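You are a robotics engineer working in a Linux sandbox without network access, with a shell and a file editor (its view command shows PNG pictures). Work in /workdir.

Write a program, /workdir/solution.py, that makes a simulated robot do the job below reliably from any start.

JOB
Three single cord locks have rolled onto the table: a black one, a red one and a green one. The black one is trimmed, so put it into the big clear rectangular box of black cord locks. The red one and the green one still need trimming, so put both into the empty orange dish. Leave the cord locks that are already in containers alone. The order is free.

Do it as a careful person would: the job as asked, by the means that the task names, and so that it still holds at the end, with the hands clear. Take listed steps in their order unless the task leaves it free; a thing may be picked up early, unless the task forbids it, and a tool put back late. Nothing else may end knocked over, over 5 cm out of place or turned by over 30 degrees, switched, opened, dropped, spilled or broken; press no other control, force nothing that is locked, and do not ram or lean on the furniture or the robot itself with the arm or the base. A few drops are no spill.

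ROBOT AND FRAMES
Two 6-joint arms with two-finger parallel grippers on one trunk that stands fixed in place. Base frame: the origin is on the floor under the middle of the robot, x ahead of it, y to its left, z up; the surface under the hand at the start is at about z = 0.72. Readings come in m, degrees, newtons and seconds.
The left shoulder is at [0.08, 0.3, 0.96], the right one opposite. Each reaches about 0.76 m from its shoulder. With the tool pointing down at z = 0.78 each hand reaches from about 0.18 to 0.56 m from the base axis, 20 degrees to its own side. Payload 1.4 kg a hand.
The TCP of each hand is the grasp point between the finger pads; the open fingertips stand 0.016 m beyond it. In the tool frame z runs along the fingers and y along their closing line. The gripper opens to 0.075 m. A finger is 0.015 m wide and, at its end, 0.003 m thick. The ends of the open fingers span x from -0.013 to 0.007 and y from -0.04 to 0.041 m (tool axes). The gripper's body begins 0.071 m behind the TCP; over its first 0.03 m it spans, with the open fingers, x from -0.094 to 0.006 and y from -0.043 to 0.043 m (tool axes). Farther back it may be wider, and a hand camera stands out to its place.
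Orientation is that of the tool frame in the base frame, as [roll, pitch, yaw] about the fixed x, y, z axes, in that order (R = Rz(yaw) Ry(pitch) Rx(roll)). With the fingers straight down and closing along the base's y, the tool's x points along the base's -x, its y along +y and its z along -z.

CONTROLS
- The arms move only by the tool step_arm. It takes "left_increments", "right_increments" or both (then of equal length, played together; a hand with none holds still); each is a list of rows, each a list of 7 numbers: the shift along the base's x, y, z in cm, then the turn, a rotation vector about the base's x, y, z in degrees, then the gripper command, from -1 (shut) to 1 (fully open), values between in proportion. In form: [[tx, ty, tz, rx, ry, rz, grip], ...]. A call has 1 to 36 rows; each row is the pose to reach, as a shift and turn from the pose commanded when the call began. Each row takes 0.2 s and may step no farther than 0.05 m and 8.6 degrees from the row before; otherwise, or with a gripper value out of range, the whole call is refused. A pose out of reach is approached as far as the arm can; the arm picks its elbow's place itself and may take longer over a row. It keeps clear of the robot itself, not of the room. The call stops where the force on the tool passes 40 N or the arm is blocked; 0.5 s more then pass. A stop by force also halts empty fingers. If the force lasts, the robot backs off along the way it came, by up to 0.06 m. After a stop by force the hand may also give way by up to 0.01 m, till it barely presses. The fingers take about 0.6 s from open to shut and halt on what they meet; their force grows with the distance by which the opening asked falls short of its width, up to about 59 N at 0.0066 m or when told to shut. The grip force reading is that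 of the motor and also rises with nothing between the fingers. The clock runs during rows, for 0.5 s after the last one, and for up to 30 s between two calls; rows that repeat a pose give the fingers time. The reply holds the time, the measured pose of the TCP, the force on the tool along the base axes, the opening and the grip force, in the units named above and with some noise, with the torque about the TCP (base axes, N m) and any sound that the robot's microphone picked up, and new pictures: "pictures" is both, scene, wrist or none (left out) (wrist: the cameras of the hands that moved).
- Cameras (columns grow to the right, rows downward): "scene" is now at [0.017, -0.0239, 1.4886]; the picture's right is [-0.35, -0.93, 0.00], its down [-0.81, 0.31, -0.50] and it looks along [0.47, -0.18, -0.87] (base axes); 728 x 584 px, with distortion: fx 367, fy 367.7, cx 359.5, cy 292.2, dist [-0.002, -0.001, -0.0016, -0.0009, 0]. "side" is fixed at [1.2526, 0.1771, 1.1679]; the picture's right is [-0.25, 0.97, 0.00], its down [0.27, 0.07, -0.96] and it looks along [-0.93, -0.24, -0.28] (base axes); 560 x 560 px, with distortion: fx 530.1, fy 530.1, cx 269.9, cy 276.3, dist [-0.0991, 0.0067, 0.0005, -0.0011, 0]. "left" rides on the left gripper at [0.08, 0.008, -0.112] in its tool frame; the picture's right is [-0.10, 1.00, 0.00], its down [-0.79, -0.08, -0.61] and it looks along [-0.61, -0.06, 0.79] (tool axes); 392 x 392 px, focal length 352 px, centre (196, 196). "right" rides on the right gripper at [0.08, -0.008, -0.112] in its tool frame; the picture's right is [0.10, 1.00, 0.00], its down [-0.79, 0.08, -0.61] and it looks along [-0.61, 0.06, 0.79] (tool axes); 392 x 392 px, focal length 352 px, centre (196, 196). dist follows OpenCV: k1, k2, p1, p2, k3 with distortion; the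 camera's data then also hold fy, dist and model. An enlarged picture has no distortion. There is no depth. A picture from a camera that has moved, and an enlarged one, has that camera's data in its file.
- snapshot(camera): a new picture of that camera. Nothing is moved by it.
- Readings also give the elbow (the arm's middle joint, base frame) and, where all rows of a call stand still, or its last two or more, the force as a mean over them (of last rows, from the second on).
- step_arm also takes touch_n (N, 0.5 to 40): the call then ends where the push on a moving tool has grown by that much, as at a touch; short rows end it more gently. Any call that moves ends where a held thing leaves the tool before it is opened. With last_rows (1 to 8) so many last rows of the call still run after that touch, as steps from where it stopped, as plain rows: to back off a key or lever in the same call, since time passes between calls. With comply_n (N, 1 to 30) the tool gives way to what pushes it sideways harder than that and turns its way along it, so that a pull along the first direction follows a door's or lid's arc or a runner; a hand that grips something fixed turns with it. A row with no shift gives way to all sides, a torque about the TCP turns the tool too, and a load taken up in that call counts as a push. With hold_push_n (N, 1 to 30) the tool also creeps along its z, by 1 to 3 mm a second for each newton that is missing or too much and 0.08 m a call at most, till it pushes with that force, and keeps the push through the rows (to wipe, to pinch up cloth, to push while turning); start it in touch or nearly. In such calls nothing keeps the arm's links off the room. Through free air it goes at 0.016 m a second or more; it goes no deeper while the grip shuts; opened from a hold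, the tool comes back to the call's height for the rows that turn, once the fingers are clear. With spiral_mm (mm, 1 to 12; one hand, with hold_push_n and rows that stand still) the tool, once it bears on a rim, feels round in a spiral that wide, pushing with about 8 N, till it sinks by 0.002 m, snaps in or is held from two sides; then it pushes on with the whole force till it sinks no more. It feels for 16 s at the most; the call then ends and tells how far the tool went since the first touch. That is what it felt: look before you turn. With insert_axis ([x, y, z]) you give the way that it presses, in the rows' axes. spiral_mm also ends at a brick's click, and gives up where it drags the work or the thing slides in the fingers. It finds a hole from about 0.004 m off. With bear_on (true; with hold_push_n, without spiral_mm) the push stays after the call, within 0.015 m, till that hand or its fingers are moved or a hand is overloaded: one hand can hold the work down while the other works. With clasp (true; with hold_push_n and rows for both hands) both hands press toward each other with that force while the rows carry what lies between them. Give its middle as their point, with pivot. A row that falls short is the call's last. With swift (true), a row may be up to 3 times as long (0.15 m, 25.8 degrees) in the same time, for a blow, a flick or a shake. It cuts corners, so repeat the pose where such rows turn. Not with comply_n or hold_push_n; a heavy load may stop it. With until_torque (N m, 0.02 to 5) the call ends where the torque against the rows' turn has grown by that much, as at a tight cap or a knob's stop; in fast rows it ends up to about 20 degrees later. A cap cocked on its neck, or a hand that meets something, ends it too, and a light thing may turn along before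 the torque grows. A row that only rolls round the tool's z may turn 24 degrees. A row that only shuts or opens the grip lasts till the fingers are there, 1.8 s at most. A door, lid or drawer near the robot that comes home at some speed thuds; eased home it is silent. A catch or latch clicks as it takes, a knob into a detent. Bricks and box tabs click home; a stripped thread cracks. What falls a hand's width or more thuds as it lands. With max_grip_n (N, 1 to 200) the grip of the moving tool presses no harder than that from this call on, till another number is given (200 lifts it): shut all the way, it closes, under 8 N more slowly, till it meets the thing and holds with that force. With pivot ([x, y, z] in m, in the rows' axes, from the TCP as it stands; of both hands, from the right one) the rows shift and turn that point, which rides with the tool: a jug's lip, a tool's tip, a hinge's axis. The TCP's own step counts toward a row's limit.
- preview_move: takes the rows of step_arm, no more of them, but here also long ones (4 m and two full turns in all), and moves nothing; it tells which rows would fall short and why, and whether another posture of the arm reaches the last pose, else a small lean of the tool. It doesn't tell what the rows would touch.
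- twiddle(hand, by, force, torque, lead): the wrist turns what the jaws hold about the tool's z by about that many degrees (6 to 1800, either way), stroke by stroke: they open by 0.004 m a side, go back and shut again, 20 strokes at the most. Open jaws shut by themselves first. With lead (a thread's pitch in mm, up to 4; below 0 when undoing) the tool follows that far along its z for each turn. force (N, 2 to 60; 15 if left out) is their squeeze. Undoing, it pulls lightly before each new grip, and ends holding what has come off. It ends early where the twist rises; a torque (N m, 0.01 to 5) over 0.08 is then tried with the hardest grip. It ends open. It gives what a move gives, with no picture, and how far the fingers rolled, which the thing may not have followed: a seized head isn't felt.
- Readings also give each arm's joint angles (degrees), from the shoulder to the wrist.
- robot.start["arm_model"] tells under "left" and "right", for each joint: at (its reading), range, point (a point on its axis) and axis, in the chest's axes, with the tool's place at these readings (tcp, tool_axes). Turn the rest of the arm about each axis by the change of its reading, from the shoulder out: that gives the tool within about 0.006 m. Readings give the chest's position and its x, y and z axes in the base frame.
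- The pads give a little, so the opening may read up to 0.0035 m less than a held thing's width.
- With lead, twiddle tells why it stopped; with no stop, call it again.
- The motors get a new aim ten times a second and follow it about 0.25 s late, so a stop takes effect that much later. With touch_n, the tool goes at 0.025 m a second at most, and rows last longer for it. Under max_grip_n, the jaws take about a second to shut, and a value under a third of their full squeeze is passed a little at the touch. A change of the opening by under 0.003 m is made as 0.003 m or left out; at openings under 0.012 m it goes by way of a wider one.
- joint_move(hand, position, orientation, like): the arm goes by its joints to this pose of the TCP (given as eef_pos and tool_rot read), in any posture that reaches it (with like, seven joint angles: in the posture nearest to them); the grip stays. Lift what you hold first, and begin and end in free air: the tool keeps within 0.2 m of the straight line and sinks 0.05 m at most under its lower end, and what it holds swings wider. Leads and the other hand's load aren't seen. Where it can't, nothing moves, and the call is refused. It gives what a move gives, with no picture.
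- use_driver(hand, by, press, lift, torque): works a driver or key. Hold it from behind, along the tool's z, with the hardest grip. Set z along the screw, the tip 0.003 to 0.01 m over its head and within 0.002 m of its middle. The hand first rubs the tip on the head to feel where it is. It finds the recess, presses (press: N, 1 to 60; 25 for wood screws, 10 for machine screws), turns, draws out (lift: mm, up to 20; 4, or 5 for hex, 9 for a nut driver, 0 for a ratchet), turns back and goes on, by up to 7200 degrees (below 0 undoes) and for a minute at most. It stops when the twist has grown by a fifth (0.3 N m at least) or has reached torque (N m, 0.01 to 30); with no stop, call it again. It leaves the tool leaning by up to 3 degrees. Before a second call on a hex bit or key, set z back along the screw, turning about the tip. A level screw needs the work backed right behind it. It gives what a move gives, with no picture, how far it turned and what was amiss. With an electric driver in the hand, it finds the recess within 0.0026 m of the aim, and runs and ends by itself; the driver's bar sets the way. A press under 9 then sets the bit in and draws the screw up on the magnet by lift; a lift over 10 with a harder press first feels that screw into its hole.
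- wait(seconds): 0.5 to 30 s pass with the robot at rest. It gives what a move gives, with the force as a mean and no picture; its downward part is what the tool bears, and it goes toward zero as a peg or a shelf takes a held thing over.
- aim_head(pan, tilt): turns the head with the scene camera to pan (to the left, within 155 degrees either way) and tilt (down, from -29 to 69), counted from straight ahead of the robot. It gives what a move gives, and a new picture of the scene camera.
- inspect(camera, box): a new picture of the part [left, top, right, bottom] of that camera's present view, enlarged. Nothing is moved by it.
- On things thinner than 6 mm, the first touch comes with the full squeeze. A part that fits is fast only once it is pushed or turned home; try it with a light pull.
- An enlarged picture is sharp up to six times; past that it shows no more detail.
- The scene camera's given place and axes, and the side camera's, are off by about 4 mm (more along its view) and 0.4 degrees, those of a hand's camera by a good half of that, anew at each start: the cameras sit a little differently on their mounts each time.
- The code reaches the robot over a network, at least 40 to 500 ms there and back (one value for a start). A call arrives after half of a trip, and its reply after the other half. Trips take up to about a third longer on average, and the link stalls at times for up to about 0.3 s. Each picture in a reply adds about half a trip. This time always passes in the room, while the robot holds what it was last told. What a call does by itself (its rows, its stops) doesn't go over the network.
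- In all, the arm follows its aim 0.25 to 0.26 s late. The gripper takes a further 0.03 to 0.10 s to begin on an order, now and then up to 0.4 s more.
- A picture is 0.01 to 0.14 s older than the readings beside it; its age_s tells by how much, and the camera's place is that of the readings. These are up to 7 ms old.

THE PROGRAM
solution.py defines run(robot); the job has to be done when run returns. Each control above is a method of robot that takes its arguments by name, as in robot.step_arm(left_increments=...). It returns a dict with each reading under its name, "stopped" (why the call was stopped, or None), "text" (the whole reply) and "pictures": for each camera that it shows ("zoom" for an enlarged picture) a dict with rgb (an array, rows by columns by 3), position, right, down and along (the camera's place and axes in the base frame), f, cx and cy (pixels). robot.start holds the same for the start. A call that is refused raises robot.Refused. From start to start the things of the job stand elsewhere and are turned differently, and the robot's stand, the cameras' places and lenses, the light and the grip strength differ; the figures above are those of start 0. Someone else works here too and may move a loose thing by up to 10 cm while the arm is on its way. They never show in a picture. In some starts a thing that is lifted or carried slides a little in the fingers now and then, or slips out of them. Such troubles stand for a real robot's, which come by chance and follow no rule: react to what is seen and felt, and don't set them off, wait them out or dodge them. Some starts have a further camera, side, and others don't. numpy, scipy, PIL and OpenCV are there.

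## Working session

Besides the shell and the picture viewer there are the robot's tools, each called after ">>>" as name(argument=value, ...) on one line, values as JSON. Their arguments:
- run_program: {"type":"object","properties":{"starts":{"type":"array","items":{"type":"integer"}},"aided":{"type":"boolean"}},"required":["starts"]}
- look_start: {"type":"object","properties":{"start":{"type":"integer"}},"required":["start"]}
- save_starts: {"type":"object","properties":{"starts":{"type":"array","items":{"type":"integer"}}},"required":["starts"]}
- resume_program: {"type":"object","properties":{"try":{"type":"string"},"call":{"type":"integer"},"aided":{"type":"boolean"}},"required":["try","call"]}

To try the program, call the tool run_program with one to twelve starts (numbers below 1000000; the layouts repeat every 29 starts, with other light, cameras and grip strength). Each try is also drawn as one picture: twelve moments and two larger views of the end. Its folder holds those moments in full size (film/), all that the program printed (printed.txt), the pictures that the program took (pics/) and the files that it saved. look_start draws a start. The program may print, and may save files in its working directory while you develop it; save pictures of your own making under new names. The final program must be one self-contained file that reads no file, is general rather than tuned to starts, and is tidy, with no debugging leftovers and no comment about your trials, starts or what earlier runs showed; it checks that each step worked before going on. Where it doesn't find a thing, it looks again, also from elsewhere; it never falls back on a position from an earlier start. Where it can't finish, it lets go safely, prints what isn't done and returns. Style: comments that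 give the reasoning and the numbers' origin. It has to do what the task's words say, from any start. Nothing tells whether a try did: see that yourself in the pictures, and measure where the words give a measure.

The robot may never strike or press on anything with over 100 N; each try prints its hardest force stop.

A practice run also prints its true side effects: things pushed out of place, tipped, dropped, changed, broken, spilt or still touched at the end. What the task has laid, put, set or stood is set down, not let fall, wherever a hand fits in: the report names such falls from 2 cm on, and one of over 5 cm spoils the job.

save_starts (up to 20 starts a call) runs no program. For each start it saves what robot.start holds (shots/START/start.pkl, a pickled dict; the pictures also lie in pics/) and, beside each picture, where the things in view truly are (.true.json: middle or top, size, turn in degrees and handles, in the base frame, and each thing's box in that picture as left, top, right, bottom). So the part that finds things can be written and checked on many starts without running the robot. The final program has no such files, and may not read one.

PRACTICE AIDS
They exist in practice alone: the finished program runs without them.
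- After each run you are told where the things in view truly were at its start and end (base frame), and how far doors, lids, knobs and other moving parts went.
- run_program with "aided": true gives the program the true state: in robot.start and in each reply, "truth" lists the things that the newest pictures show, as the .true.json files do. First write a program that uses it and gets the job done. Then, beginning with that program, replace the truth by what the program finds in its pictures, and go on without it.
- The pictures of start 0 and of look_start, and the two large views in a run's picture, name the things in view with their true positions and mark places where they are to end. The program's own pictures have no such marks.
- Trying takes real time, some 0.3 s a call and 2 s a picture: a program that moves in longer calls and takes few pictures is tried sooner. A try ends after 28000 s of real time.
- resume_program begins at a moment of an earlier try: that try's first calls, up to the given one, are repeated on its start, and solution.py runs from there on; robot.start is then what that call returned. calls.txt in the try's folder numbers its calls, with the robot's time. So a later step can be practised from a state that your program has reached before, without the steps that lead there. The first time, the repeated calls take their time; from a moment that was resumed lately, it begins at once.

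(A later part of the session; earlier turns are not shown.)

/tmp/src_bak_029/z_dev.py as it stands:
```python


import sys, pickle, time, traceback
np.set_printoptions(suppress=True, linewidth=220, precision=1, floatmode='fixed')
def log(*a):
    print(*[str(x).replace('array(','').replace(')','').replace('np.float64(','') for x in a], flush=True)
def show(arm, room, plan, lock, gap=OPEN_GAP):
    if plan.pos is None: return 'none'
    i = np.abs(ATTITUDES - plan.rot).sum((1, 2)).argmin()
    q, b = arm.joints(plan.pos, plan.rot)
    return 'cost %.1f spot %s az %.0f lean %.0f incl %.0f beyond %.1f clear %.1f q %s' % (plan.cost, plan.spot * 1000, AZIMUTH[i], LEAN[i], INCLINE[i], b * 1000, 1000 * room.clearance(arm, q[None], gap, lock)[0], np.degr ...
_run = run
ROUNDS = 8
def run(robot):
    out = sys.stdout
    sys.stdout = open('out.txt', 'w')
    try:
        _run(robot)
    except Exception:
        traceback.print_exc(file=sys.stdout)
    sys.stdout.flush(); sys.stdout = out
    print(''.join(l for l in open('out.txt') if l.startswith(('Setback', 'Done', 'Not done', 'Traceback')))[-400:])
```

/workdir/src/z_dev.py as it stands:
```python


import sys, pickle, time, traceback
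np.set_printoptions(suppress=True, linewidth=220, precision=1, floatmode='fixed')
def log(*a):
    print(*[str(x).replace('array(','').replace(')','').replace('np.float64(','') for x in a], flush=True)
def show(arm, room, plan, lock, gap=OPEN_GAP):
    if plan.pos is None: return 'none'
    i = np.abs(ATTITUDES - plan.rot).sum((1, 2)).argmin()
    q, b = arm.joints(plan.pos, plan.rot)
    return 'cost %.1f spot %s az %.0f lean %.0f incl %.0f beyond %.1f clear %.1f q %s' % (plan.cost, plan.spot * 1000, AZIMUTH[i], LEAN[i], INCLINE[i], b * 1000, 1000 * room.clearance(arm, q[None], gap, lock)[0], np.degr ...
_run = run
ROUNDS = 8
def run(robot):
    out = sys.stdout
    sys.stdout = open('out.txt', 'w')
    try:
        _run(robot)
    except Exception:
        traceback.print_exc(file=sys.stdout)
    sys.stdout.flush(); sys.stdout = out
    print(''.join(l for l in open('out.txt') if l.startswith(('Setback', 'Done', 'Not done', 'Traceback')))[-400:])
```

>>> run_program(starts=[41,44,48,49,52,53])

```text
start 41: the program ran to its end; ended at 231 s after 166 calls; force stops 0; side effects: none; picture: runs/035_start41/film.png
truly, at the start (base frame, m): cord lock middle [0.502, 0.15, 0.726], turned 168.0 degrees; storage box middle [0.623, -0.055, 0.788], turned -174.0 degrees; cord lock middle [0.507, 0.272, 0.726], turned -57.0 degrees; plastic dish middle [0.317, 0.09, 0.739], turned 174.0 degrees; cord lock middle [0.403, 0.246, 0.726], turned 34.0 degrees; green cord lock plunger middle [0.409, 0.25, 0.726], slid to -0.0 (shut 0.0, open 0.003); red cord lock plunger middle [0.511, 0.266, 0.726], slid to -0.0 (shut 0.0, open 0.003); black cord lock plunger middle [0.495, 0.152, 0.726], slid to -0.0 (shut 0.0, open 0.003); kitchen scale tare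 button middle [0.509, -0.57, 0.739], slid to -0.0 (shut 0.0, open 0.002); kitchen scale middle [0.595, -0.515, 0.729], turned -90.0 degrees; power lead middle [0.451, 0.361, 0.547]; record key middle [0.512, 0.367, 0.561], slid to -0.0 (shut 0.0, open 0.001); power bank plug middle [0.377, 0.406, 0.548], turned 136.0 degrees; carrying loop middle [0.44, 0.4, 0.535]; recorder plug middle [0.543, 0.34, 0.55], turned 156.0 degrees; recorder fan middle [0.54, 0.384, 0.553], turned to 0.0 degrees (shut 0.0, open 360.0)
truly, at the end (base frame, m): cord lock middle [0.635, -0.059, 0.754], turned -97.0 degrees; storage box middle [0.623, -0.055, 0.788], turned -174.0 degrees; cord lock middle [0.317, 0.069, 0.73], turned -102.0 degrees; plastic dish middle [0.317, 0.086, 0.739], turned 174.0 degrees; cord lock middle [0.334, 0.091, 0.73], turned 9.0 degrees; kitchen scale tare button middle [0.509, -0.57, 0.739], slid to -0.0 (shut 0.0, open 0.002); kitchen scale middle [0.595, -0.515, 0.729], turned -90.0 degrees; sanding block middle [0.55, -0.665, 0.735], turned -178.0 degrees; power bank plug middle [0.377, 0.406, 0.548], turned 136.0 degrees; rubber stamp middle [0.525, -0.745, 0.759], turned -180.0 degrees; power bank middle [0.424, 0.471, 0.54], turned 136.0 degrees; power lead middle [0.451, 0.361, 0.547]; carrying loop middle [0.44, 0.4, 0.535]; record key middle [0.512, 0.367, 0.561], slid to -0.0 (shut 0.0, open 0.001); green cord lock plunger middle [0.341, 0.092, 0.73], slid to -0.0 (shut 0.0, open 0.003); recorder fan middle [0.54, 0.384, 0.553], turned to 0.0 degrees (shut 0.0, open 360.0)
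truly, parts that move: green cord lock plunger slides from 0 (shut) to 3 (open) mm: -0 at the start, -0 to -0 on the way, -0 at the end; red cord lock plunger slides from 0 (shut) to 3 (open) mm: -0 at the start, -0 to -0 on the way, -0 at the end; black cord lock plunger slides from 0 (shut) to 3 (open) mm: -0 at the start, -0 to -0 on the way, -0 at the end; kitchen scale tare button slides from 0 (shut) to 2 (open) mm: -0 at the start, -0 to -0 on the way, -0 at the end; record key slides from 0 (shut) to 1 (open) mm: -0 at the start, -0 to -0 on the way, -0 at the end; recorder fan turns from 0 (shut) to 360 (open) degrees: 0 at the start, 0 to 0 on the way, 0 at the end
Done: the black cord lock is in the box, the red and the green one are in the dish.

start 44: the program ran to its end; ended at 252 s after 204 calls; force stops 0; side effects: none; picture: runs/035_start44/film.png
truly, at the start (base frame, m): cord lock middle [0.585, 0.136, 0.726], turned -111.0 degrees; storage box middle [0.593, -0.164, 0.788], turned 78.0 degrees; cord lock middle [0.498, 0.197, 0.726], turned 44.0 degrees; plastic dish middle [0.288, -0.005, 0.739], turned 96.0 degrees; cord lock middle [0.47, 0.074, 0.726], turned -80.0 degrees; red cord lock plunger middle [0.503, 0.202, 0.726], slid to -0.0 (shut 0.0, open 0.003); power bank plug middle [0.377, 0.356, 0.548], turned 136.0 degrees; power lead middle [0.451, 0.311, 0.547]; record key middle [0.512, 0.317, 0.561], slid to -0.0 (shut 0.0, open 0.001); carrying loop middle [0.44, 0.35, 0.535]; kitchen scale middle [0.595, -0.565, 0.729], turned -90.0 degrees; recorder fan middle [0.54, 0.334, 0.553], turned to 0.0 degrees (shut 0.0, open 360.0); recorder plug middle [0.543, 0.29, 0.55], turned 156.0 degrees; power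 bank middle [0.424, 0.421, 0.54], turned 136.0 degrees; data recorder middle [0.548, 0.333, 0.54], turned 156.0 degrees; camera lead middle [0.573, 0.404, 0.506]
truly, at the end (base frame, m): cord lock middle [0.535, -0.163, 0.765], turned -90.0 degrees; storage box middle [0.593, -0.164, 0.788], turned 78.0 degrees; cord lock middle [0.274, 0.021, 0.73], turned -34.0 degrees; plastic dish middle [0.291, -0.003, 0.739], turned 96.0 degrees; cord lock middle [0.316, -0.003, 0.73], turned -162.0 degrees; kitchen scale middle [0.595, -0.565, 0.729], turned -90.0 degrees; sanding block middle [0.55, -0.715, 0.735], turned -178.0 degrees; power bank plug middle [0.377, 0.356, 0.548], turned 136.0 degrees; power bank middle [0.424, 0.421, 0.54], turned 136.0 degrees; carrying loop middle [0.44, 0.35, 0.535]; power lead middle [0.451, 0.311, 0.547]; record key middle [0.512, 0.317, 0.561], slid to -0.0 (shut 0.0, open 0.001); rubber stamp middle [0.525, -0.795, 0.759], turned -180.0 degrees; recorder fan middle [0.54, 0.334, 0.553], turned to 0.0 degrees (shut 0.0, open 360.0); data recorder middle [0.548, 0.333, 0.54], turned 156.0 degrees; recorder plug middle [0.543, 0.29, 0.55], turned 156.0 degrees
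truly, parts that move: red cord lock plunger slides from 0 (shut) to 3 (open) mm: -0 at the start, -0 to -0 on the way, -0 at the end; record key slides from 0 (shut) to 1 (open) mm: -0 at the start, -0 to -0 on the way, -0 at the end; recorder fan turns from 0 (shut) to 360 (open) degrees: 0 at the start, 0 to 0 on the way, 0 at the end; kitchen scale tare button slides from 0 (shut) to 2 (open) mm: -0 at the start, -0 to -0 on the way, -0 at the end; black cord lock plunger slides from 0 (shut) to 3 (open) mm: -0 at the start, -0 to -0 on the way, -0 at the end; green cord lock plunger slides from 0 (shut) to 3 (open) mm: -0 at the start, -0 to -0 on the way, -0 at the end
Done: the black cord lock is in the box, the red and the green one are in the dish.

start 48: the program ran to its end; ended at 249 s after 180 calls; force stops 0; side effects: none; picture: runs/035_start48/film.png
truly, at the start (base frame, m): cord lock middle [0.651, 0.105, 0.726], turned 154.0 degrees; storage box middle [0.692, -0.126, 0.788], turned -104.0 degrees; cord lock middle [0.584, 0.172, 0.726], turned 100.0 degrees; plastic dish middle [0.361, 0.07, 0.739], turned 56.0 degrees; cord lock middle [0.529, 0.12, 0.726], turned -7.0 degrees; red cord lock plunger middle [0.583, 0.179, 0.726], slid to -0.0 (shut 0.0, open 0.003); green cord lock plunger middle [0.536, 0.119, 0.726], slid to -0.0 (shut 0.0, open 0.003); power bank key middle [0.419, 0.394, 0.561], slid to -0.0 (shut 0.0, open 0.001); power bank plug middle [0.427, 0.356, 0.548], turned 136.0 degrees; power lead middle [0.501, 0.311, 0.547]; record key middle [0.562, 0.317, 0.561], slid to -0.0 (shut 0.0, open 0.001); carrying loop middle [0.49, 0.35, 0.535]; power bank middle [0.474, 0.421, 0.54], turned 136.0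 degrees; recorder fan middle [0.59, 0.334, 0.553], turned to 0.0 degrees (shut 0.0, open 360.0); kitchen scale tare button middle [0.559, -0.62, 0.739], slid to -0.0 (shut 0.0, open 0.002); recorder plug middle [0.593, 0.29, 0.55], turned 156.0 degrees
truly, at the end (base frame, m): cord lock middle [0.686, -0.082, 0.764], turned -135.0 degrees; storage box middle [0.692, -0.126, 0.788], turned -104.0 degrees; cord lock middle [0.362, 0.088, 0.73], turned 80.0 degrees; plastic dish middle [0.361, 0.07, 0.739], turned 56.0 degrees; cord lock middle [0.375, 0.053, 0.73], turned -30.0 degrees; kitchen scale middle [0.645, -0.565, 0.729], turned -90.0 degrees; power bank key middle [0.419, 0.394, 0.561], slid to -0.0 (shut 0.0, open 0.001); power bank plug middle [0.427, 0.356, 0.548], turned 136.0 degrees; power bank middle [0.474, 0.421, 0.54], turned 136.0 degrees; red cord lock plunger middle [0.363, 0.095, 0.73], slid to -0.0 (shut 0.0, open 0.003); carrying loop middle [0.49, 0.35, 0.535]; power lead middle [0.501, 0.311, 0.547]; record key middle [0.562, 0.317, 0.561], slid to -0.0 (shut 0.0, open 0.001); rubber stamp middle [0.575, -0.795, 0.759], turned -180.0 degrees; green cord lock plunger middle [0.381, 0.05, 0.73], slid to -0.0 (shut 0.0, open 0.003); recorder fan middle [0.59, 0.334, 0.553], turned to 0.0 degrees (shut 0.0, open 360.0)
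truly, parts that move: red cord lock plunger slides from 0 (shut) to 3 (open) mm: -0 at the start, -0 to -0 on the way, -0 at the end; green cord lock plunger slides from 0 (shut) to 3 (open) mm: -0 at the start, -0 to -0 on the way, -0 at the end; power bank key slides from 0 (shut) to 1 (open) mm: -0 at the start, -0 to -0 on the way, -0 at the end; record key slides from 0 (shut) to 1 (open) mm: -0 at the start, -0 to -0 on the way, -0 at the end; recorder fan turns from 0 (shut) to 360 (open) degrees: 0 at the start, 0 to 0 on the way, 0 at the end; kitchen scale tare button slides from 0 (shut) to 2 (open) mm: -0 at the start, -0 to -0 on the way, -0 at the end; black cord lock plunger slides from 0 (shut) to 3 (open) mm: -0 at the start, -0 to -0 on the way, -0 at the end
Done: the black cord lock is in the box, the red and the green one are in the dish.

start 49: the program ran to its end; ended at 280 s after 203 calls; force stops 0; side effects: none; picture: runs/035_start49/film.png
truly, at the start (base frame, m): cord lock middle [0.624, 0.067, 0.726], turned 6.0 degrees; storage box middle [0.652, -0.279, 0.788], turned 109.0 degrees; cord lock middle [0.532, 0.138, 0.726], turned -10.0 degrees; plastic dish middle [0.298, -0.083, 0.739], turned -10.0 degrees; cord lock middle [0.546, 0.02, 0.726], turned -127.0 degrees; power bank plug middle [0.377, 0.306, 0.548], turned 136.0 degrees; power lead middle [0.451, 0.261, 0.547]; record key middle [0.512, 0.267, 0.561], slid to -0.0 (shut 0.0, open 0.001); carrying loop middle [0.44, 0.3, 0.535]; power bank middle [0.424, 0.371, 0.54], turned 136.0 degrees; recorder fan middle [0.54, 0.284, 0.553], turned to 0.0 degrees (shut 0.0, open 360.0); black cord lock plunger middle [0.631, 0.068, 0.726], slid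 to -0.0 (shut 0.0, open 0.003); recorder plug middle [0.543, 0.24, 0.55], turned 156.0 degrees; data recorder middle [0.548, 0.283, 0.54], turned 156.0 degrees; kitchen scale middle [0.595, -0.615, 0.729], turned -90.0 degrees; kitchen scale tare button middle [0.509, -0.67, 0.739], slid to -0.0 (shut 0.0, open 0.002)
truly, at the end (base frame, m): cord lock middle [0.643, -0.303, 0.762], turned -85.0 degrees; storage box middle [0.652, -0.279, 0.788], turned 109.0 degrees; cord lock middle [0.278, -0.06, 0.73], turned -32.0 degrees; plastic dish middle [0.298, -0.083, 0.739], turned -10.0 degrees; cord lock middle [0.295, -0.108, 0.73], turned -73.0 degrees; kitchen scale tare button middle [0.509, -0.67, 0.739], slid to -0.0 (shut 0.0, open 0.002); kitchen scale middle [0.595, -0.615, 0.729], turned -90.0 degrees; black cord lock plunger middle [0.644, -0.31, 0.761], slid to -0.0 (shut 0.0, open 0.003); green cord lock plunger middle [0.297, -0.115, 0.73], slid to -0.0 (shut 0.0, open 0.003); power bank middle [0.424, 0.371, 0.54], turned 136.0 degrees; power bank plug middle [0.377, 0.306, 0.548], turned 136.0 degrees; sanding block middle [0.55, -0.765, 0.735], turned -178.0 degrees; carrying loop middle [0.44, 0.3, 0.535]; red cord lock plunger middle [0.284, -0.064, 0.73], slid to -0.0 (shut 0.0, open 0.003); power lead middle [0.451, 0.261, 0.547]; record key middle [0.512, 0.267, 0.561], slid to -0.0 (shut 0.0, open 0.001)
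truly, parts that move: record key slides from 0 (shut) to 1 (open) mm: -0 at the start, -0 to -0 on the way, -0 at the end; recorder fan turns from 0 (shut) to 360 (open) degrees: 0 at the start, 0 to 0 on the way, 0 at the end; black cord lock plunger slides from 0 (shut) to 3 (open) mm: -0 at the start, -0 to -0 on the way, -0 at the end; kitchen scale tare button slides from 0 (shut) to 2 (open) mm: -0 at the start, -0 to -0 on the way, -0 at the end; red cord lock plunger slides from 0 (shut) to 3 (open) mm: -0 at the start, -0 to -0 on the way, -0 at the end; green cord lock plunger slides from 0 (shut) to 3 (open) mm: -0 at the start, -0 to -0 on the way, -0 at the end
Done: the black cord lock is in the box, the red and the green one are in the dish.

start 52: the program ran to its end; ended at 245 s after 178 calls; force stops 0; side effects: none; picture: runs/035_start52/film.png
truly, at the start (base frame, m): cord lock middle [0.509, 0.167, 0.726], turned -154.0 degrees; storage box middle [0.653, -0.117, 0.788], turned -95.0 degrees; cord lock middle [0.662, 0.108, 0.726], turned -129.0 degrees; plastic dish middle [0.377, -0.087, 0.739], turned -95.0 degrees; cord lock middle [0.432, 0.097, 0.726], turned 120.0 degrees; black cord lock plunger middle [0.502, 0.164, 0.726], slid to -0.0 (shut 0.0, open 0.003); power bank key middle [0.369, 0.394, 0.561], slid to -0.0 (shut 0.0, open 0.001); power bank plug middle [0.377, 0.356, 0.548], turned 136.0 degrees; power lead middle [0.451, 0.311, 0.547]; record key middle [0.512, 0.317, 0.561], slid to -0.0 (shut 0.0, open 0.001); carrying loop middle [0.44, 0.35, 0.535]; recorder fan middle [0.54, 0.334, 0.553], turned to 0.0 degrees (shut 0.0, open 360.0); kitchen scale middle [0.595, -0.565, 0.729],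 turned -90.0 degrees; recorder plug middle [0.543, 0.29, 0.55], turned 156.0 degrees; power bank middle [0.424, 0.421, 0.54], turned 136.0 degrees; data recorder middle [0.548, 0.333, 0.54], turned 156.0 degrees
truly, at the end (base frame, m): cord lock middle [0.663, -0.13, 0.763], turned -160.0 degrees; storage box middle [0.653, -0.117, 0.788], turned -95.0 degrees; cord lock middle [0.381, -0.105, 0.73], turned -163.0 degrees; plastic dish middle [0.38, -0.084, 0.739], turned -95.0 degrees; cord lock middle [0.362, -0.07, 0.73], turned 119.0 degrees; kitchen scale middle [0.595, -0.565, 0.729], turned -90.0 degrees; power bank key middle [0.369, 0.394, 0.561], slid to -0.0 (shut 0.0, open 0.001); sanding block middle [0.55, -0.715, 0.735], turned -178.0 degrees; power bank plug middle [0.377, 0.356, 0.548], turned 136.0 degrees; power bank middle [0.424, 0.421, 0.54], turned 136.0 degrees; red cord lock plunger middle [0.374, -0.107, 0.73], slid to -0.0 (shut 0.0, open 0.003); carrying loop middle [0.44, 0.35, 0.535]; power lead middle [0.451, 0.311, 0.547]; record key middle [0.512, 0.317, 0.561], slid to -0.0 (shut 0.0, open 0.001); rubber stamp middle [0.525, -0.795, 0.759], turned -180.0 degrees; green cord lock plunger middle [0.359, -0.063, 0.73], slid to -0.0 (shut 0.0, open 0.003)
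truly, parts that move: black cord lock plunger slides from 0 (shut) to 3 (open) mm: -0 at the start, -0 to -0 on the way, -0 at the end; power bank key slides from 0 (shut) to 1 (open) mm: -0 at the start, -0 to -0 on the way, -0 at the end; record key slides from 0 (shut) to 1 (open) mm: -0 at the start, -0 to -0 on the way, -0 at the end; recorder fan turns from 0 (shut) to 360 (open) degrees: 0 at the start, 0 to 0 on the way, 0 at the end; kitchen scale tare button slides from 0 (shut) to 2 (open) mm: -0 at the start, -0 to -0 on the way, -0 at the end; green cord lock plunger slides from 0 (shut) to 3 (open) mm: -0 at the start, -0 to -0 on the way, -0 at the end; red cord lock plunger slides from 0 (shut) to 3 (open) mm: -0 at the start, -0 to 0.9 on the way, -0 at the end
Setback: the black lock may have been moved
Done: the black cord lock is in the box, the red and the green one are in the dish.

start 53: the program ran to its end; ended at 320 s after 182 calls; force stops 0; side effects: none; picture: runs/035_start53/film.png
truly, at the start (base frame, m): cord lock middle [0.585, 0.028, 0.726], turned -87.0 degrees; storage box middle [0.666, -0.185, 0.788], turned 93.0 degrees; cord lock middle [0.63, 0.087, 0.726], turned 75.0 degrees; plastic dish middle [0.373, -0.215, 0.739], turned -95.0 degrees; cord lock middle [0.616, 0.124, 0.726], turned 165.0 degrees; power bank key middle [0.419, 0.394, 0.561], slid to -0.0 (shut 0.0, open 0.001); power bank plug middle [0.427, 0.356, 0.548], turned 136.0 degrees; red cord lock plunger middle [0.632, 0.094, 0.726], slid to -0.0 (shut 0.0, open 0.003); power lead middle [0.501, 0.311, 0.547]; record key middle [0.562, 0.317, 0.561], slid to -0.0 (shut 0.0, open 0.001); carrying loop middle [0.49, 0.35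, 0.535]; power bank middle [0.474, 0.421, 0.54], turned 136.0 degrees; recorder fan middle [0.59, 0.334, 0.553], turned to 0.0 degrees (shut 0.0, open 360.0); kitchen scale tare button middle [0.559, -0.62, 0.739], slid to -0.0 (shut 0.0, open 0.002); recorder plug middle [0.593, 0.29, 0.55], turned 156.0 degrees; kitchen scale middle [0.645, -0.565, 0.729], turned -90.0 degrees
truly, at the end (base frame, m): cord lock middle [0.703, -0.167, 0.759], turned -46.0 degrees; storage box middle [0.666, -0.185, 0.788], turned 93.0 degrees; cord lock middle [0.366, -0.231, 0.73], turned 42.0 degrees; plastic dish middle [0.371, -0.212, 0.739], turned -97.0 degrees; cord lock middle [0.362, -0.184, 0.73], turned 114.0 degrees; red cord lock plunger middle [0.371, -0.226, 0.73], slid to -0.0 (shut 0.0, open 0.003); kitchen scale tare button middle [0.559, -0.62, 0.739], slid to -0.0 (shut 0.0, open 0.002); green cord lock plunger middle [0.359, -0.178, 0.73], slid to -0.0 (shut 0.0, open 0.003); power bank key middle [0.419, 0.394, 0.561], slid to -0.0 (shut 0.0, open 0.001); kitchen scale middle [0.645, -0.565, 0.729], turned -90.0 degrees; power bank plug middle [0.427, 0.356, 0.548], turned 136.0 degrees; power bank middle [0.474, 0.421, 0.54], turned 136.0 degrees; sanding block middle [0.6, -0.715, 0.735], turned -178.0 degrees; carrying loop middle [0.49, 0.35, 0.535]; power lead middle [0.501, 0.311, 0.547]; record key middle [0.562, 0.317, 0.561], slid to -0.0 (shut 0.0, open 0.001)
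truly, parts that move: power bank key slides from 0 (shut) to 1 (open) mm: -0 at the start, -0 to -0 on the way, -0 at the end; red cord lock plunger slides from 0 (shut) to 3 (open) mm: -0 at the start, -0 to -0 on the way, -0 at the end; record key slides from 0 (shut) to 1 (open) mm: -0 at the start, -0 to -0 on the way, -0 at the end; recorder fan turns from 0 (shut) to 360 (open) degrees: 0 at the start, 0 to 0 on the way, 0 at the end; kitchen scale tare button slides from 0 (shut) to 2 (open) mm: -0 at the start, -0 to -0 on the way, -0 at the end; green cord lock plunger slides from 0 (shut) to 3 (open) mm: -0 at the start, -0 to -0 on the way, -0 at the end; black cord lock plunger slides from 0 (shut) to 3 (open) mm: -0 at the start, -0 to -0 on the way, -0 at the end
Done: the black cord lock is in the box, the red and the green one are in the dish.
```

```bash
cd /workdir && python3 dev/grasps.py runs/035_start* | sed 's/  */ /g;s/\[ /[/g;s/035_start//;s/ Fx.*el / e/'; grep -h "down by\|^ dish\|^ box\|^ relay" runs/035_start*/out.txt | sed 's/ q .*//;s/spot \[[^]]*\]//' | awk '/down by/{print p,$0;next}{p=$0}' | grep -v "^ dish"; grep -h "  travel" runs/035*/out.txt | awk '{print $6}' | sort -n | head -5 | tr '\n' ' '
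```

```text
41 gre lean 0 inc 0 pl 17 t [-0.6 -1.1 12. ] m [1.8 -0.6 -0.4] moved [1.2 -0.4 -0.3] gap 0.0146 e100.4 
41 red lean 0 inc 0 pl -15 t [-0.1 -0.5 11.4] m [-0.8 0.1 0.0] moved [-0.1 0.9 -0.6] gap 0.0147 e59.1 
41 bla lean 0 inc 0 pl 164 t [1. -0.1 11.7] m [-0.4 -0.2 -0.4] moved [0.9 -1.4 0. ] gap 0.0146 e47.0 
44 red lean 0 inc 0 pl 14 t [2.4 -0.3 11.5] m [-1.1 -0.9 0.2] moved [-0.3 1.3 -0.8] gap 0.0147 e64.9 
44 gre lean -20 inc 0 pl -159 t [-1.8 1.4 12.6] m [-1.4 0.2 -0.0] T moved [0. -0.6 -0.2] gap 0.0147 e73.1 
44 bla lean 25 inc 0 pl -146 t [3.5 0.2 11.5] m [-1.8 -0.9 0.2] moved [0. 0.9 -0.3] gap 0.0147 e39.2 
44 bla lean 20 inc 0 pl -166 t [4.1 -0.7 13.1] m [-1.0 -1.7 -1.0] T moved [-0.8 0.1 -1. ] gap 0.0143 e37.6 
48 red lean 20 inc 0 pl 172 t [4.1 0.2 11.9] m [-0.6 2.2 -0.1] moved [-0.3 0. -1.5] gap 0.015 e43.7 
48 gre lean 30 inc 0 pl 14 t [2.6 0.3 12.7] m [-0.3 0.5 0.0] moved [1.1 0.1 0.2] gap 0.0147 e91.6 
48 bla lean 46 inc -7 pl -174 t [3.1 0.3 13.4] m [-0.1 0.4 0.4] moved [1.4 0.2 -0.5] gap 0.015 e64.5 
48 bla lean 15 inc 0 pl 156 t [2. 0.1 12.5] m [-0.3 -0.4 -0.6] moved [1.4 0.1 0.1] gap 0.0143 e76.6 
49 red lean 10 inc 0 pl 14 t [2.2 -0.7 12.4] m [-0.8 -0.4 -0.2] moved [0.6 -0.3 -1.4] gap 0.0149 e50.4 
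49 gre lean 30 inc 0 pl -162 t [3.1 0.1 11.6] m [-1.3 -0.9 0.0] moved [-0.4 0.8 -0.5] gap 0.0149 e55.3 
49 bla lean 35 inc 0 pl 19 t [2.6 0.9 12.3] m [-0.5 1.0 0.2] moved [-0.1 0.1 -0.5] gap 0.0145 e53.5 
49 bla lean 25 inc 0 pl -18 t [4. 0. 11.1] m [-2.2 -1.1 0.7] moved [0.3 -0.8 -0.7] gap 0.0145 e45.1 
52 bla lean 42 inc 0 pl 163 t [3.7 -0.1 12. ] m [-1.2 -1.3 -0.0] T moved [-1.1 0.2 -0.1] gap 0.0146 e45.7 
52 gre lean 20 inc 0 pl 165 t [2. 2. 11.2] m [1.2 1.7 1.4] moved [0.5 0.3 -0.1] gap 0.0146 e101.6 
52 red lean 44 inc 0 pl -68 t [2.4 -0.9 11.2] m [-1.5 0.7 0.8] moved [-0.5 -0.5 0.1] gap 0.0182 e38.9 
53 gre lean 30 inc 0 pl -154 t [1.5 0.9 11.9] m [0.5 0.7 0.5] moved [0.6 -0.9 -0.2] gap 0.0146 e49.4 
53 bla lean 40 inc 0 pl -6 t [3.5 0. 11.5] m [-0.2 1.9 -0.2] moved [3.1 -1.2 -0.5] gap 0.0146 e38.3 
53 bla lean 40 inc 0 pl -16 t [2.8 1.2 12.9] m [-0.4 1.2 0.2] moved [0.9 2.5 -0.3] gap 0.0146 e40.5 
53 red lean 42 inc 0 pl 140 t [2. 0.5 13.2] m [0.6 -0.1 -0.6] moved [0.8 -0.1 0.1] gap 0.0146 e43.2 
 box cost 1.5  az 75 lean 10 incl -42 beyond -9.3 clear 24.8   down by [ 1.7 -0.6 -0.5]
 relay cost 1.2  az 15 lean 25 incl 0 beyond -122.7 clear 28.7   down by [-0.7  0.3  2.2]
 box cost 0.2  az 45 lean 5 incl -7 beyond -14.5 clear 28.8   down by [-2.4 -0.4 -0.7]
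 relay cost 3.4  az 45 lean 42 incl -7 beyond -13.0 clear 25.7   down by [ 0.9 -0.2  0.7]
 box cost 0.9  az 60 lean 40 incl -21 beyond -11.3 clear 26.0   down by [1.5 0.6 2.7]
 relay cost 1.3  az -8 lean 35 incl 0 beyond -68.3 clear 46.4   down by [ 3.5 -1.1  1.7]
 box cost 0.4  az -60 lean 15 incl 21 beyond -23.1 clear 30.5   down by [ 1.0 -0.2 -0.2]
 box cost 0.4  az 60 lean 15 incl -35 beyond -15.3 clear 29.2   down by [ 1.6  0.1 -1.7]
 relay cost 3.1  az -8 lean 40 incl 0 beyond -72.4 clear 29.6   down by [-1.8  0.6  0.2]
 box cost 0.4  az -60 lean 15 incl 35 beyond -17.1 clear 34.4   down by [ 0.1 -0.0 -1.4]
29.51850387213854 29.937240968041955 30.506683344965534 31.70302260884345 31.790599005652634 
```

>>> run_program(starts=[31,43,45,46,47,56])

```text
start 31: the program ran to its end; ended at 210 s after 163 calls; force stops 0; side effects: none; picture: runs/036_start31/film.png
truly, at the start (base frame, m): cord lock middle [0.482, 0.175, 0.726], turned -153.0 degrees; storage box middle [0.631, -0.033, 0.788], turned -9.0 degrees; cord lock middle [0.513, 0.261, 0.726], turned 28.0 degrees; plastic dish middle [0.278, 0.131, 0.739], turned -60.0 degrees; cord lock middle [0.475, 0.214, 0.726], turned 53.0 degrees; green cord lock plunger middle [0.479, 0.22, 0.726], slid to -0.0 (shut 0.0, open 0.003); red cord lock plunger middle [0.519, 0.264, 0.726], slid to -0.0 (shut 0.0, open 0.003); black cord lock plunger middle [0.476, 0.172, 0.726], slid to -0.0 (shut 0.0, open 0.003); kitchen scale middle [0.545, -0.515, 0.729], turned -90.0 degrees; kitchen scale tare button middle [0.459, -0.57, 0.739], slid to -0.0 (shut 0.0, open 0.002); record key middle [0.462, 0.367, 0.561], slid to -0.0 (shut 0.0, open 0.001); power lead middle [0.401, 0.361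, 0.547]; recorder plug middle [0.493, 0.34, 0.55], turned 156.0 degrees; recorder fan middle [0.49, 0.384, 0.553], turned to 0.0 degrees (shut 0.0, open 360.0); power bank plug middle [0.327, 0.406, 0.548], turned 136.0 degrees; carrying loop middle [0.39, 0.4, 0.535]
truly, at the end (base frame, m): cord lock middle [0.607, -0.041, 0.762], turned -109.0 degrees; storage box middle [0.631, -0.033, 0.788], turned -9.0 degrees; cord lock middle [0.288, 0.156, 0.73], turned -79.0 degrees; plastic dish middle [0.284, 0.129, 0.739], turned -60.0 degrees; cord lock middle [0.27, 0.118, 0.73], turned 41.0 degrees; kitchen scale tare button middle [0.459, -0.57, 0.739], slid to -0.0 (shut 0.0, open 0.002); kitchen scale middle [0.545, -0.515, 0.729], turned -90.0 degrees; sanding block middle [0.5, -0.665, 0.735], turned -178.0 degrees; rubber stamp middle [0.475, -0.745, 0.759], turned -180.0 degrees; red cord lock plunger middle [0.289, 0.149, 0.73], slid to -0.0 (shut 0.0, open 0.003); power bank plug middle [0.327, 0.406, 0.548], turned 136.0 degrees; power bank middle [0.374, 0.471, 0.54], turned 136.0 degrees; record key middle [0.462, 0.367, 0.561], slid to -0.0 (shut 0.0, open 0.001); power lead middle [0.401, 0.361, 0.547]; carrying loop middle [0.39, 0.4, 0.535]; green cord lock plunger middle [0.275, 0.122, 0.73], slid to -0.0 (shut 0.0, open 0.003)
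truly, parts that move: green cord lock plunger slides from 0 (shut) to 3 (open) mm: -0 at the start, -0 to -0 on the way, -0 at the end; red cord lock plunger slides from 0 (shut) to 3 (open) mm: -0 at the start, -0 to -0 on the way, -0 at the end; black cord lock plunger slides from 0 (shut) to 3 (open) mm: -0 at the start, -0 to -0 on the way, -0 at the end; kitchen scale tare button slides from 0 (shut) to 2 (open) mm: -0 at the start, -0 to -0 on the way, -0 at the end; record key slides from 0 (shut) to 1 (open) mm: -0 at the start, -0 to -0 on the way, -0 at the end; recorder fan turns from 0 (shut) to 360 (open) degrees: 0 at the start, 0 to 0 on the way, 0 at the end
Done: the black cord lock is in the box, the red and the green one are in the dish.

start 43: the program ran to its end; ended at 215 s after 175 calls; force stops 0; side effects: none; picture: runs/036_start43/film.png
truly, at the start (base frame, m): cord lock middle [0.737, 0.209, 0.726], turned 66.0 degrees; storage box middle [0.662, -0.047, 0.788], turned -84.0 degrees; cord lock middle [0.585, 0.235, 0.726], turned 136.0 degrees; plastic dish middle [0.295, 0.139, 0.739], turned -100.0 degrees; cord lock middle [0.443, 0.057, 0.726], turned 115.0 degrees; red cord lock plunger middle [0.58, 0.24, 0.726], slid to -0.0 (shut 0.0, open 0.003); power bank plug middle [0.377, 0.356, 0.548], turned 136.0 degrees; power lead middle [0.451, 0.311, 0.547]; record key middle [0.512, 0.317, 0.561], slid to -0.0 (shut 0.0, open 0.001); carrying loop middle [0.44, 0.35, 0.535]; recorder fan middle [0.54, 0.334, 0.553], turned to 0.0 degrees (shut 0.0, open 360.0); kitchen scale middle [0.595, -0.565, 0.729], turned -90.0 degrees; recorder plug middle [0.543, 0.29, 0.55], turned 156.0 degrees; power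 bank middle [0.424, 0.421, 0.54], turned 136.0 degrees; kitchen scale tare button middle [0.509, -0.62, 0.739], slid to -0.0 (shut 0.0, open 0.002); data recorder middle [0.548, 0.333, 0.54], turned 156.0 degrees
truly, at the end (base frame, m): cord lock middle [0.642, -0.072, 0.764], turned 136.0 degrees; storage box middle [0.662, -0.047, 0.788], turned -84.0 degrees; cord lock middle [0.283, 0.156, 0.73], turned 113.0 degrees; plastic dish middle [0.298, 0.141, 0.739], turned -100.0 degrees; cord lock middle [0.3, 0.115, 0.73], turned 76.0 degrees; kitchen scale tare button middle [0.509, -0.62, 0.739], slid to -0.0 (shut 0.0, open 0.002); kitchen scale middle [0.595, -0.565, 0.729], turned -90.0 degrees; red cord lock plunger middle [0.281, 0.162, 0.73], slid to -0.0 (shut 0.0, open 0.003); sanding block middle [0.55, -0.715, 0.735], turned -178.0 degrees; power bank plug middle [0.377, 0.356, 0.548], turned 136.0 degrees; green cord lock plunger middle [0.302, 0.122, 0.73], slid to -0.0 (shut 0.0, open 0.003); power bank middle [0.424, 0.421, 0.54], turned 136.0 degrees; carrying loop middle [0.44, 0.35, 0.535]; power lead middle [0.451, 0.311, 0.547]; record key middle [0.512, 0.317, 0.561], slid to -0.0 (shut 0.0, open 0.001); rubber stamp middle [0.525, -0.795, 0.759], turned -180.0 degrees
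truly, parts that move: red cord lock plunger slides from 0 (shut) to 3 (open) mm: -0 at the start, -0 to -0 on the way, -0 at the end; record key slides from 0 (shut) to 1 (open) mm: -0 at the start, -0 to -0 on the way, -0 at the end; recorder fan turns from 0 (shut) to 360 (open) degrees: 0 at the start, 0 to 0 on the way, 0 at the end; kitchen scale tare button slides from 0 (shut) to 2 (open) mm: -0 at the start, -0 to -0 on the way, -0 at the end; black cord lock plunger slides from 0 (shut) to 3 (open) mm: -0 at the start, -0 to 2.6 on the way, -0 at the end; green cord lock plunger slides from 0 (shut) to 3 (open) mm: -0 at the start, -0 to 0.8 on the way, -0 at the end
Done: the black cord lock is in the box, the red and the green one are in the dish.

start 45: the program ran to its end; ended at 223 s after 158 calls; force stops 0; side effects: none; picture: runs/036_start45/film.png
truly, at the start (base frame, m): cord lock middle [0.611, 0.173, 0.726], turned -109.0 degrees; storage box middle [0.561, -0.096, 0.788], turned -85.0 degrees; cord lock middle [0.462, 0.167, 0.726], turned -120.0 degrees; plastic dish middle [0.288, 0.01, 0.739], turned 180.0 degrees; cord lock middle [0.365, 0.234, 0.726], turned 94.0 degrees; green cord lock plunger middle [0.365, 0.241, 0.726], slid to -0.0 (shut 0.0, open 0.003); red cord lock plunger middle [0.458, 0.161, 0.726], slid to -0.0 (shut 0.0, open 0.003); black cord lock plunger middle [0.609, 0.166, 0.726], slid to -0.0 (shut 0.0, open 0.003); power bank plug middle [0.377, 0.356, 0.548], turned 136.0 degrees; power lead middle [0.451, 0.311, 0.547]; record key middle [0.512, 0.317, 0.561], slid to -0.0 (shut 0.0, open 0.001); carrying loop middle [0.44, 0.35, 0.535]; kitchen scale middle [0.595, -0.565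, 0.729], turned -90.0 degrees; recorder fan middle [0.54, 0.334, 0.553], turned to 0.0 degrees (shut 0.0, open 360.0); recorder plug middle [0.543, 0.29, 0.55], turned 156.0 degrees; power bank middle [0.424, 0.421, 0.54], turned 136.0 degrees
truly, at the end (base frame, m): cord lock middle [0.59, -0.119, 0.758], turned -72.0 degrees; storage box middle [0.561, -0.096, 0.788], turned -85.0 degrees; cord lock middle [0.272, 0.026, 0.73], turned 157.0 degrees; plastic dish middle [0.285, 0.008, 0.739], turned -180.0 degrees; cord lock middle [0.288, -0.011, 0.73], turned 74.0 degrees; kitchen scale tare button middle [0.509, -0.62, 0.739], slid to -0.0 (shut 0.0, open 0.002); kitchen scale middle [0.595, -0.565, 0.729], turned -90.0 degrees; sanding block middle [0.55, -0.715, 0.735], turned -178.0 degrees; power bank plug middle [0.377, 0.356, 0.548], turned 136.0 degrees; power bank middle [0.424, 0.421, 0.54], turned 136.0 degrees; carrying loop middle [0.44, 0.35, 0.535]; power lead middle [0.451, 0.311, 0.547]; rubber stamp middle [0.525, -0.795, 0.759], turned -180.0 degrees; record key middle [0.512, 0.317, 0.561], slid to -0.0 (shut 0.0, open 0.001); recorder fan middle [0.54, 0.334, 0.553], turned to 0.0 degrees (shut 0.0, open 360.0); black cord lock plunger middle [0.592, -0.125, 0.754], slid to -0.0 (shut 0.0, open 0.003)
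truly, parts that move: green cord lock plunger slides from 0 (shut) to 3 (open) mm: -0 at the start, -0 to -0 on the way, -0 at the end; red cord lock plunger slides from 0 (shut) to 3 (open) mm: -0 at the start, -0 to -0 on the way, -0 at the end; black cord lock plunger slides from 0 (shut) to 3 (open) mm: -0 at the start, -0 to -0 on the way, -0 at the end; record key slides from 0 (shut) to 1 (open) mm: -0 at the start, -0 to -0 on the way, -0 at the end; recorder fan turns from 0 (shut) to 360 (open) degrees: 0 at the start, 0 to 0 on the way, 0 at the end; kitchen scale tare button slides from 0 (shut) to 2 (open) mm: -0 at the start, -0 to -0 on the way, -0 at the end
Done: the black cord lock is in the box, the red and the green one are in the dish.

start 46: the program ran to its end; ended at 185 s after 151 calls; force stops 0; side effects: none; picture: runs/036_start46/film.png
truly, at the start (base frame, m): cord lock middle [0.559, 0.136, 0.726], turned -1.0 degrees; storage box middle [0.662, -0.064, 0.788], turned -177.0 degrees; cord lock middle [0.505, 0.176, 0.726], turned 114.0 degrees; plastic dish middle [0.367, 0.162, 0.739], turned 179.0 degrees; cord lock middle [0.616, 0.21, 0.726], turned -27.0 degrees; black cord lock plunger middle [0.566, 0.136, 0.726], slid to -0.0 (shut 0.0, open 0.003); green cord lock plunger middle [0.622, 0.207, 0.726], slid to -0.0 (shut 0.0, open 0.003); power lead middle [0.451, 0.311, 0.547]; power bank plug middle [0.377, 0.356, 0.548], turned 136.0 degrees; record key middle [0.512, 0.317, 0.561], slid to -0.0 (shut 0.0, open 0.001); carrying loop middle [0.44, 0.35, 0.535]; kitchen scale middle [0.595, -0.565, 0.729], turned -90.0 degrees; recorder fan middle [0.54, 0.334, 0.553], turned to 0.0 degrees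 (shut 0.0, open 360.0); kitchen scale tare button middle [0.509, -0.62, 0.739], slid to -0.0 (shut 0.0, open 0.002); recorder plug middle [0.543, 0.29, 0.55], turned 156.0 degrees; power bank middle [0.424, 0.421, 0.54], turned 136.0 degrees
truly, at the end (base frame, m): cord lock middle [0.624, -0.108, 0.754], turned 94.0 degrees; storage box middle [0.662, -0.064, 0.788], turned -177.0 degrees; cord lock middle [0.386, 0.155, 0.73], turned 129.0 degrees; plastic dish middle [0.365, 0.16, 0.739], turned 179.0 degrees; cord lock middle [0.354, 0.176, 0.73], turned -62.0 degrees; kitchen scale tare button middle [0.509, -0.62, 0.739], slid to -0.0 (shut 0.0, open 0.002); kitchen scale middle [0.595, -0.565, 0.729], turned -90.0 degrees; green cord lock plunger middle [0.357, 0.169, 0.73], slid to -0.0 (shut 0.0, open 0.003); red cord lock plunger middle [0.381, 0.161, 0.73], slid to -0.0 (shut 0.0, open 0.003); sanding block middle [0.55, -0.715, 0.735], turned -178.0 degrees; power bank plug middle [0.377, 0.356, 0.548], turned 136.0 degrees; power bank middle [0.424, 0.421, 0.54], turned 136.0 degrees; rubber stamp middle [0.525, -0.795, 0.759], turned -180.0 degrees; carrying loop middle [0.44, 0.35, 0.535]; power lead middle [0.451, 0.311, 0.547]; record key middle [0.512, 0.317, 0.561], slid to -0.0 (shut 0.0, open 0.001)
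truly, parts that move: black cord lock plunger slides from 0 (shut) to 3 (open) mm: -0 at the start, -0 to -0 on the way, -0 at the end; green cord lock plunger slides from 0 (shut) to 3 (open) mm: -0 at the start, -0 to -0 on the way, -0 at the end; record key slides from 0 (shut) to 1 (open) mm: -0 at the start, -0 to -0 on the way, -0 at the end; recorder fan turns from 0 (shut) to 360 (open) degrees: 0 at the start, 0 to 0 on the way, 0 at the end; kitchen scale tare button slides from 0 (shut) to 2 (open) mm: -0 at the start, -0 to -0 on the way, -0 at the end; red cord lock plunger slides from 0 (shut) to 3 (open) mm: -0 at the start, -0 to 1.8 on the way, -0 at the end
Done: the black cord lock is in the box, the red and the green one are in the dish.

start 47: the program ran to its end; ended at 217 s after 174 calls; force stops 0; side effects: none; picture: runs/036_start47/film.png
truly, at the start (base frame, m): cord lock middle [0.681, 0.288, 0.726], turned 86.0 degrees; storage box middle [0.721, -0.026, 0.788], turned 174.0 degrees; cord lock middle [0.469, 0.262, 0.726], turned 92.0 degrees; plastic dish middle [0.33, 0.116, 0.739], turned -179.0 degrees; cord lock middle [0.609, 0.183, 0.726], turned 58.0 degrees; red cord lock plunger middle [0.469, 0.269, 0.726], slid to -0.0 (shut 0.0, open 0.003); green cord lock plunger middle [0.613, 0.189, 0.726], slid to -0.0 (shut 0.0, open 0.003); kitchen scale tare button middle [0.509, -0.57, 0.739], slid to -0.0 (shut 0.0, open 0.002); black cord lock plunger middle [0.681, 0.295, 0.726], slid to -0.0 (shut 0.0, open 0.003); kitchen scale middle [0.595, -0.515, 0.729], turned -90.0 degrees; power lead middle [0.451, 0.361, 0.547]; record key middle [0.512, 0.367, 0.561], slid to -0.0 (shut 0.0, open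 0.001); power bank plug middle [0.377, 0.406, 0.548], turned 136.0 degrees; carrying loop middle [0.44, 0.4, 0.535]; recorder plug middle [0.543, 0.34, 0.55], turned 156.0 degrees; recorder fan middle [0.54, 0.384, 0.553], turned to 0.0 degrees (shut 0.0, open 360.0)
truly, at the end (base frame, m): cord lock middle [0.635, 0.03, 0.755], turned 38.0 degrees; storage box middle [0.721, -0.026, 0.788], turned 174.0 degrees; cord lock middle [0.331, 0.138, 0.73], turned 69.0 degrees; plastic dish middle [0.332, 0.117, 0.739], turned -179.0 degrees; cord lock middle [0.336, 0.092, 0.73], turned 82.0 degrees; kitchen scale tare button middle [0.509, -0.57, 0.739], slid to -0.0 (shut 0.0, open 0.002); kitchen scale middle [0.595, -0.515, 0.729], turned -90.0 degrees; sanding block middle [0.55, -0.665, 0.735], turned -178.0 degrees; red cord lock plunger middle [0.333, 0.145, 0.73], slid to -0.0 (shut 0.0, open 0.003); power bank plug middle [0.377, 0.406, 0.548], turned 136.0 degrees; rubber stamp middle [0.525, -0.745, 0.759], turned -180.0 degrees; power bank middle [0.424, 0.471, 0.54], turned 136.0 degrees; power lead middle [0.451, 0.361, 0.547]; green cord lock plunger middle [0.337, 0.099, 0.73], slid to -0.0 (shut 0.0, open 0.003); carrying loop middle [0.44, 0.4, 0.535]; record key middle [0.512, 0.367, 0.561], slid to -0.0 (shut 0.0, open 0.001)
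truly, parts that move: red cord lock plunger slides from 0 (shut) to 3 (open) mm: -0 at the start, -0 to -0 on the way, -0 at the end; green cord lock plunger slides from 0 (shut) to 3 (open) mm: -0 at the start, -0 to -0 on the way, -0 at the end; kitchen scale tare button slides from 0 (shut) to 2 (open) mm: -0 at the start, -0 to -0 on the way, -0 at the end; black cord lock plunger slides from 0 (shut) to 3 (open) mm: -0 at the start, -0 to -0 on the way, -0 at the end; record key slides from 0 (shut) to 1 (open) mm: -0 at the start, -0 to -0 on the way, -0 at the end; recorder fan turns from 0 (shut) to 360 (open) degrees: 0 at the start, 0 to 0 on the way, 0 at the end
Done: the black cord lock is in the box, the red and the green one are in the dish.

start 56: the program ran to its end; ended at 305 s after 209 calls; force stops 0; side effects: none; picture: runs/036_start56/film.png
truly, at the start (base frame, m): cord lock middle [0.595, 0.191, 0.726], turned -27.0 degrees; storage box middle [0.715, -0.027, 0.788], turned -101.0 degrees; cord lock middle [0.534, 0.227, 0.726], turned -79.0 degrees; plastic dish middle [0.371, 0.16, 0.739], turned 82.0 degrees; cord lock middle [0.694, 0.217, 0.726], turned -12.0 degrees; red cord lock plunger middle [0.535, 0.22, 0.726], slid to -0.0 (shut 0.0, open 0.003); black cord lock plunger middle [0.601, 0.188, 0.726], slid to -0.0 (shut 0.0, open 0.003); kitchen scale tare button middle [0.559, -0.57, 0.739], slid to -0.0 (shut 0.0, open 0.002); green cord lock plunger middle [0.701, 0.216, 0.726], slid to -0.0 (shut 0.0, open 0.003); power bank plug middle [0.427, 0.406, 0.548], turned 136.0 degrees; power bank key middle [0.419, 0.444, 0.561], slid to -0.0 (shut 0.0, open 0.001); power lead middle [0.501,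 0.361, 0.547]; kitchen scale middle [0.645, -0.515, 0.729], turned -90.0 degrees; carrying loop middle [0.49, 0.4, 0.535]; recorder plug middle [0.593, 0.34, 0.55], turned 156.0 degrees; recorder fan middle [0.59, 0.384, 0.553], turned to 0.0 degrees (shut 0.0, open 360.0)
truly, at the end (base frame, m): cord lock middle [0.678, -0.125, 0.754], turned 89.0 degrees; storage box middle [0.715, -0.027, 0.788], turned -101.0 degrees; cord lock middle [0.355, 0.175, 0.73], turned -61.0 degrees; plastic dish middle [0.374, 0.161, 0.739], turned 82.0 degrees; cord lock middle [0.391, 0.144, 0.73], turned -26.0 degrees; kitchen scale tare button middle [0.559, -0.57, 0.739], slid to -0.0 (shut 0.0, open 0.002); red cord lock plunger middle [0.359, 0.168, 0.73], slid to -0.0 (shut 0.0, open 0.003); kitchen scale middle [0.645, -0.515, 0.729], turned -90.0 degrees; green cord lock plunger middle [0.398, 0.141, 0.73], slid to -0.0 (shut 0.0, open 0.003); power bank key middle [0.419, 0.444, 0.561], slid to -0.0 (shut 0.0, open 0.001); sanding block middle [0.6, -0.665, 0.735], turned -178.0 degrees; power bank plug middle [0.427, 0.406, 0.548], turned 136.0 degrees; power bank middle [0.474, 0.471, 0.54], turned 136.0 degrees; rubber stamp middle [0.575, -0.745, 0.759], turned -180.0 degrees; power lead middle [0.501, 0.361, 0.547]; carrying loop middle [0.49, 0.4, 0.535]
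truly, parts that move: red cord lock plunger slides from 0 (shut) to 3 (open) mm: -0 at the start, -0 to -0 on the way, -0 at the end; black cord lock plunger slides from 0 (shut) to 3 (open) mm: -0 at the start, -0 to -0 on the way, -0 at the end; kitchen scale tare button slides from 0 (shut) to 2 (open) mm: -0 at the start, -0 to -0 on the way, -0 at the end; green cord lock plunger slides from 0 (shut) to 3 (open) mm: -0 at the start, -0 to -0 on the way, -0 at the end; power bank key slides from 0 (shut) to 1 (open) mm: -0 at the start, -0 to -0 on the way, -0 at the end; recorder fan turns from 0 (shut) to 360 (open) degrees: 0 at the start, 0 to 0 on the way, 0 at the end
Done: the black cord lock is in the box, the red and the green one are in the dish.
```

```bash
cd /workdir && ls && ls runs | tail -5 && wc -l src/*.py && cat dev/build.py
```

```text
dev
exp
pics
runs
shots
solution.py
src
start0
036_start43
036_start45
036_start46
036_start47
036_start56
   56 src/a_head.py
  107 src/b_kin.py
  290 src/c_see.py
  233 src/d_arm.py
  223 src/e_plan.py
  346 src/f_job.py
   22 src/z_dev.py
 1277 total
import sys,glob
def source(dev):
    s=''.join(open(f).read() if i==0 else '\n'+open(f).read() for i,f in enumerate(sorted(glob.glob('/workdir/src/[a-y]_*.py'))))
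    if dev: return s+open('/workdir/src/z_dev.py').read()
    return ''.join(l for l in s.splitlines(True) if not l.rstrip().endswith('# DEV'))
if __name__=='__main__':
    open('/workdir/solution.py','w').write(source('final' not in sys.argv))
```

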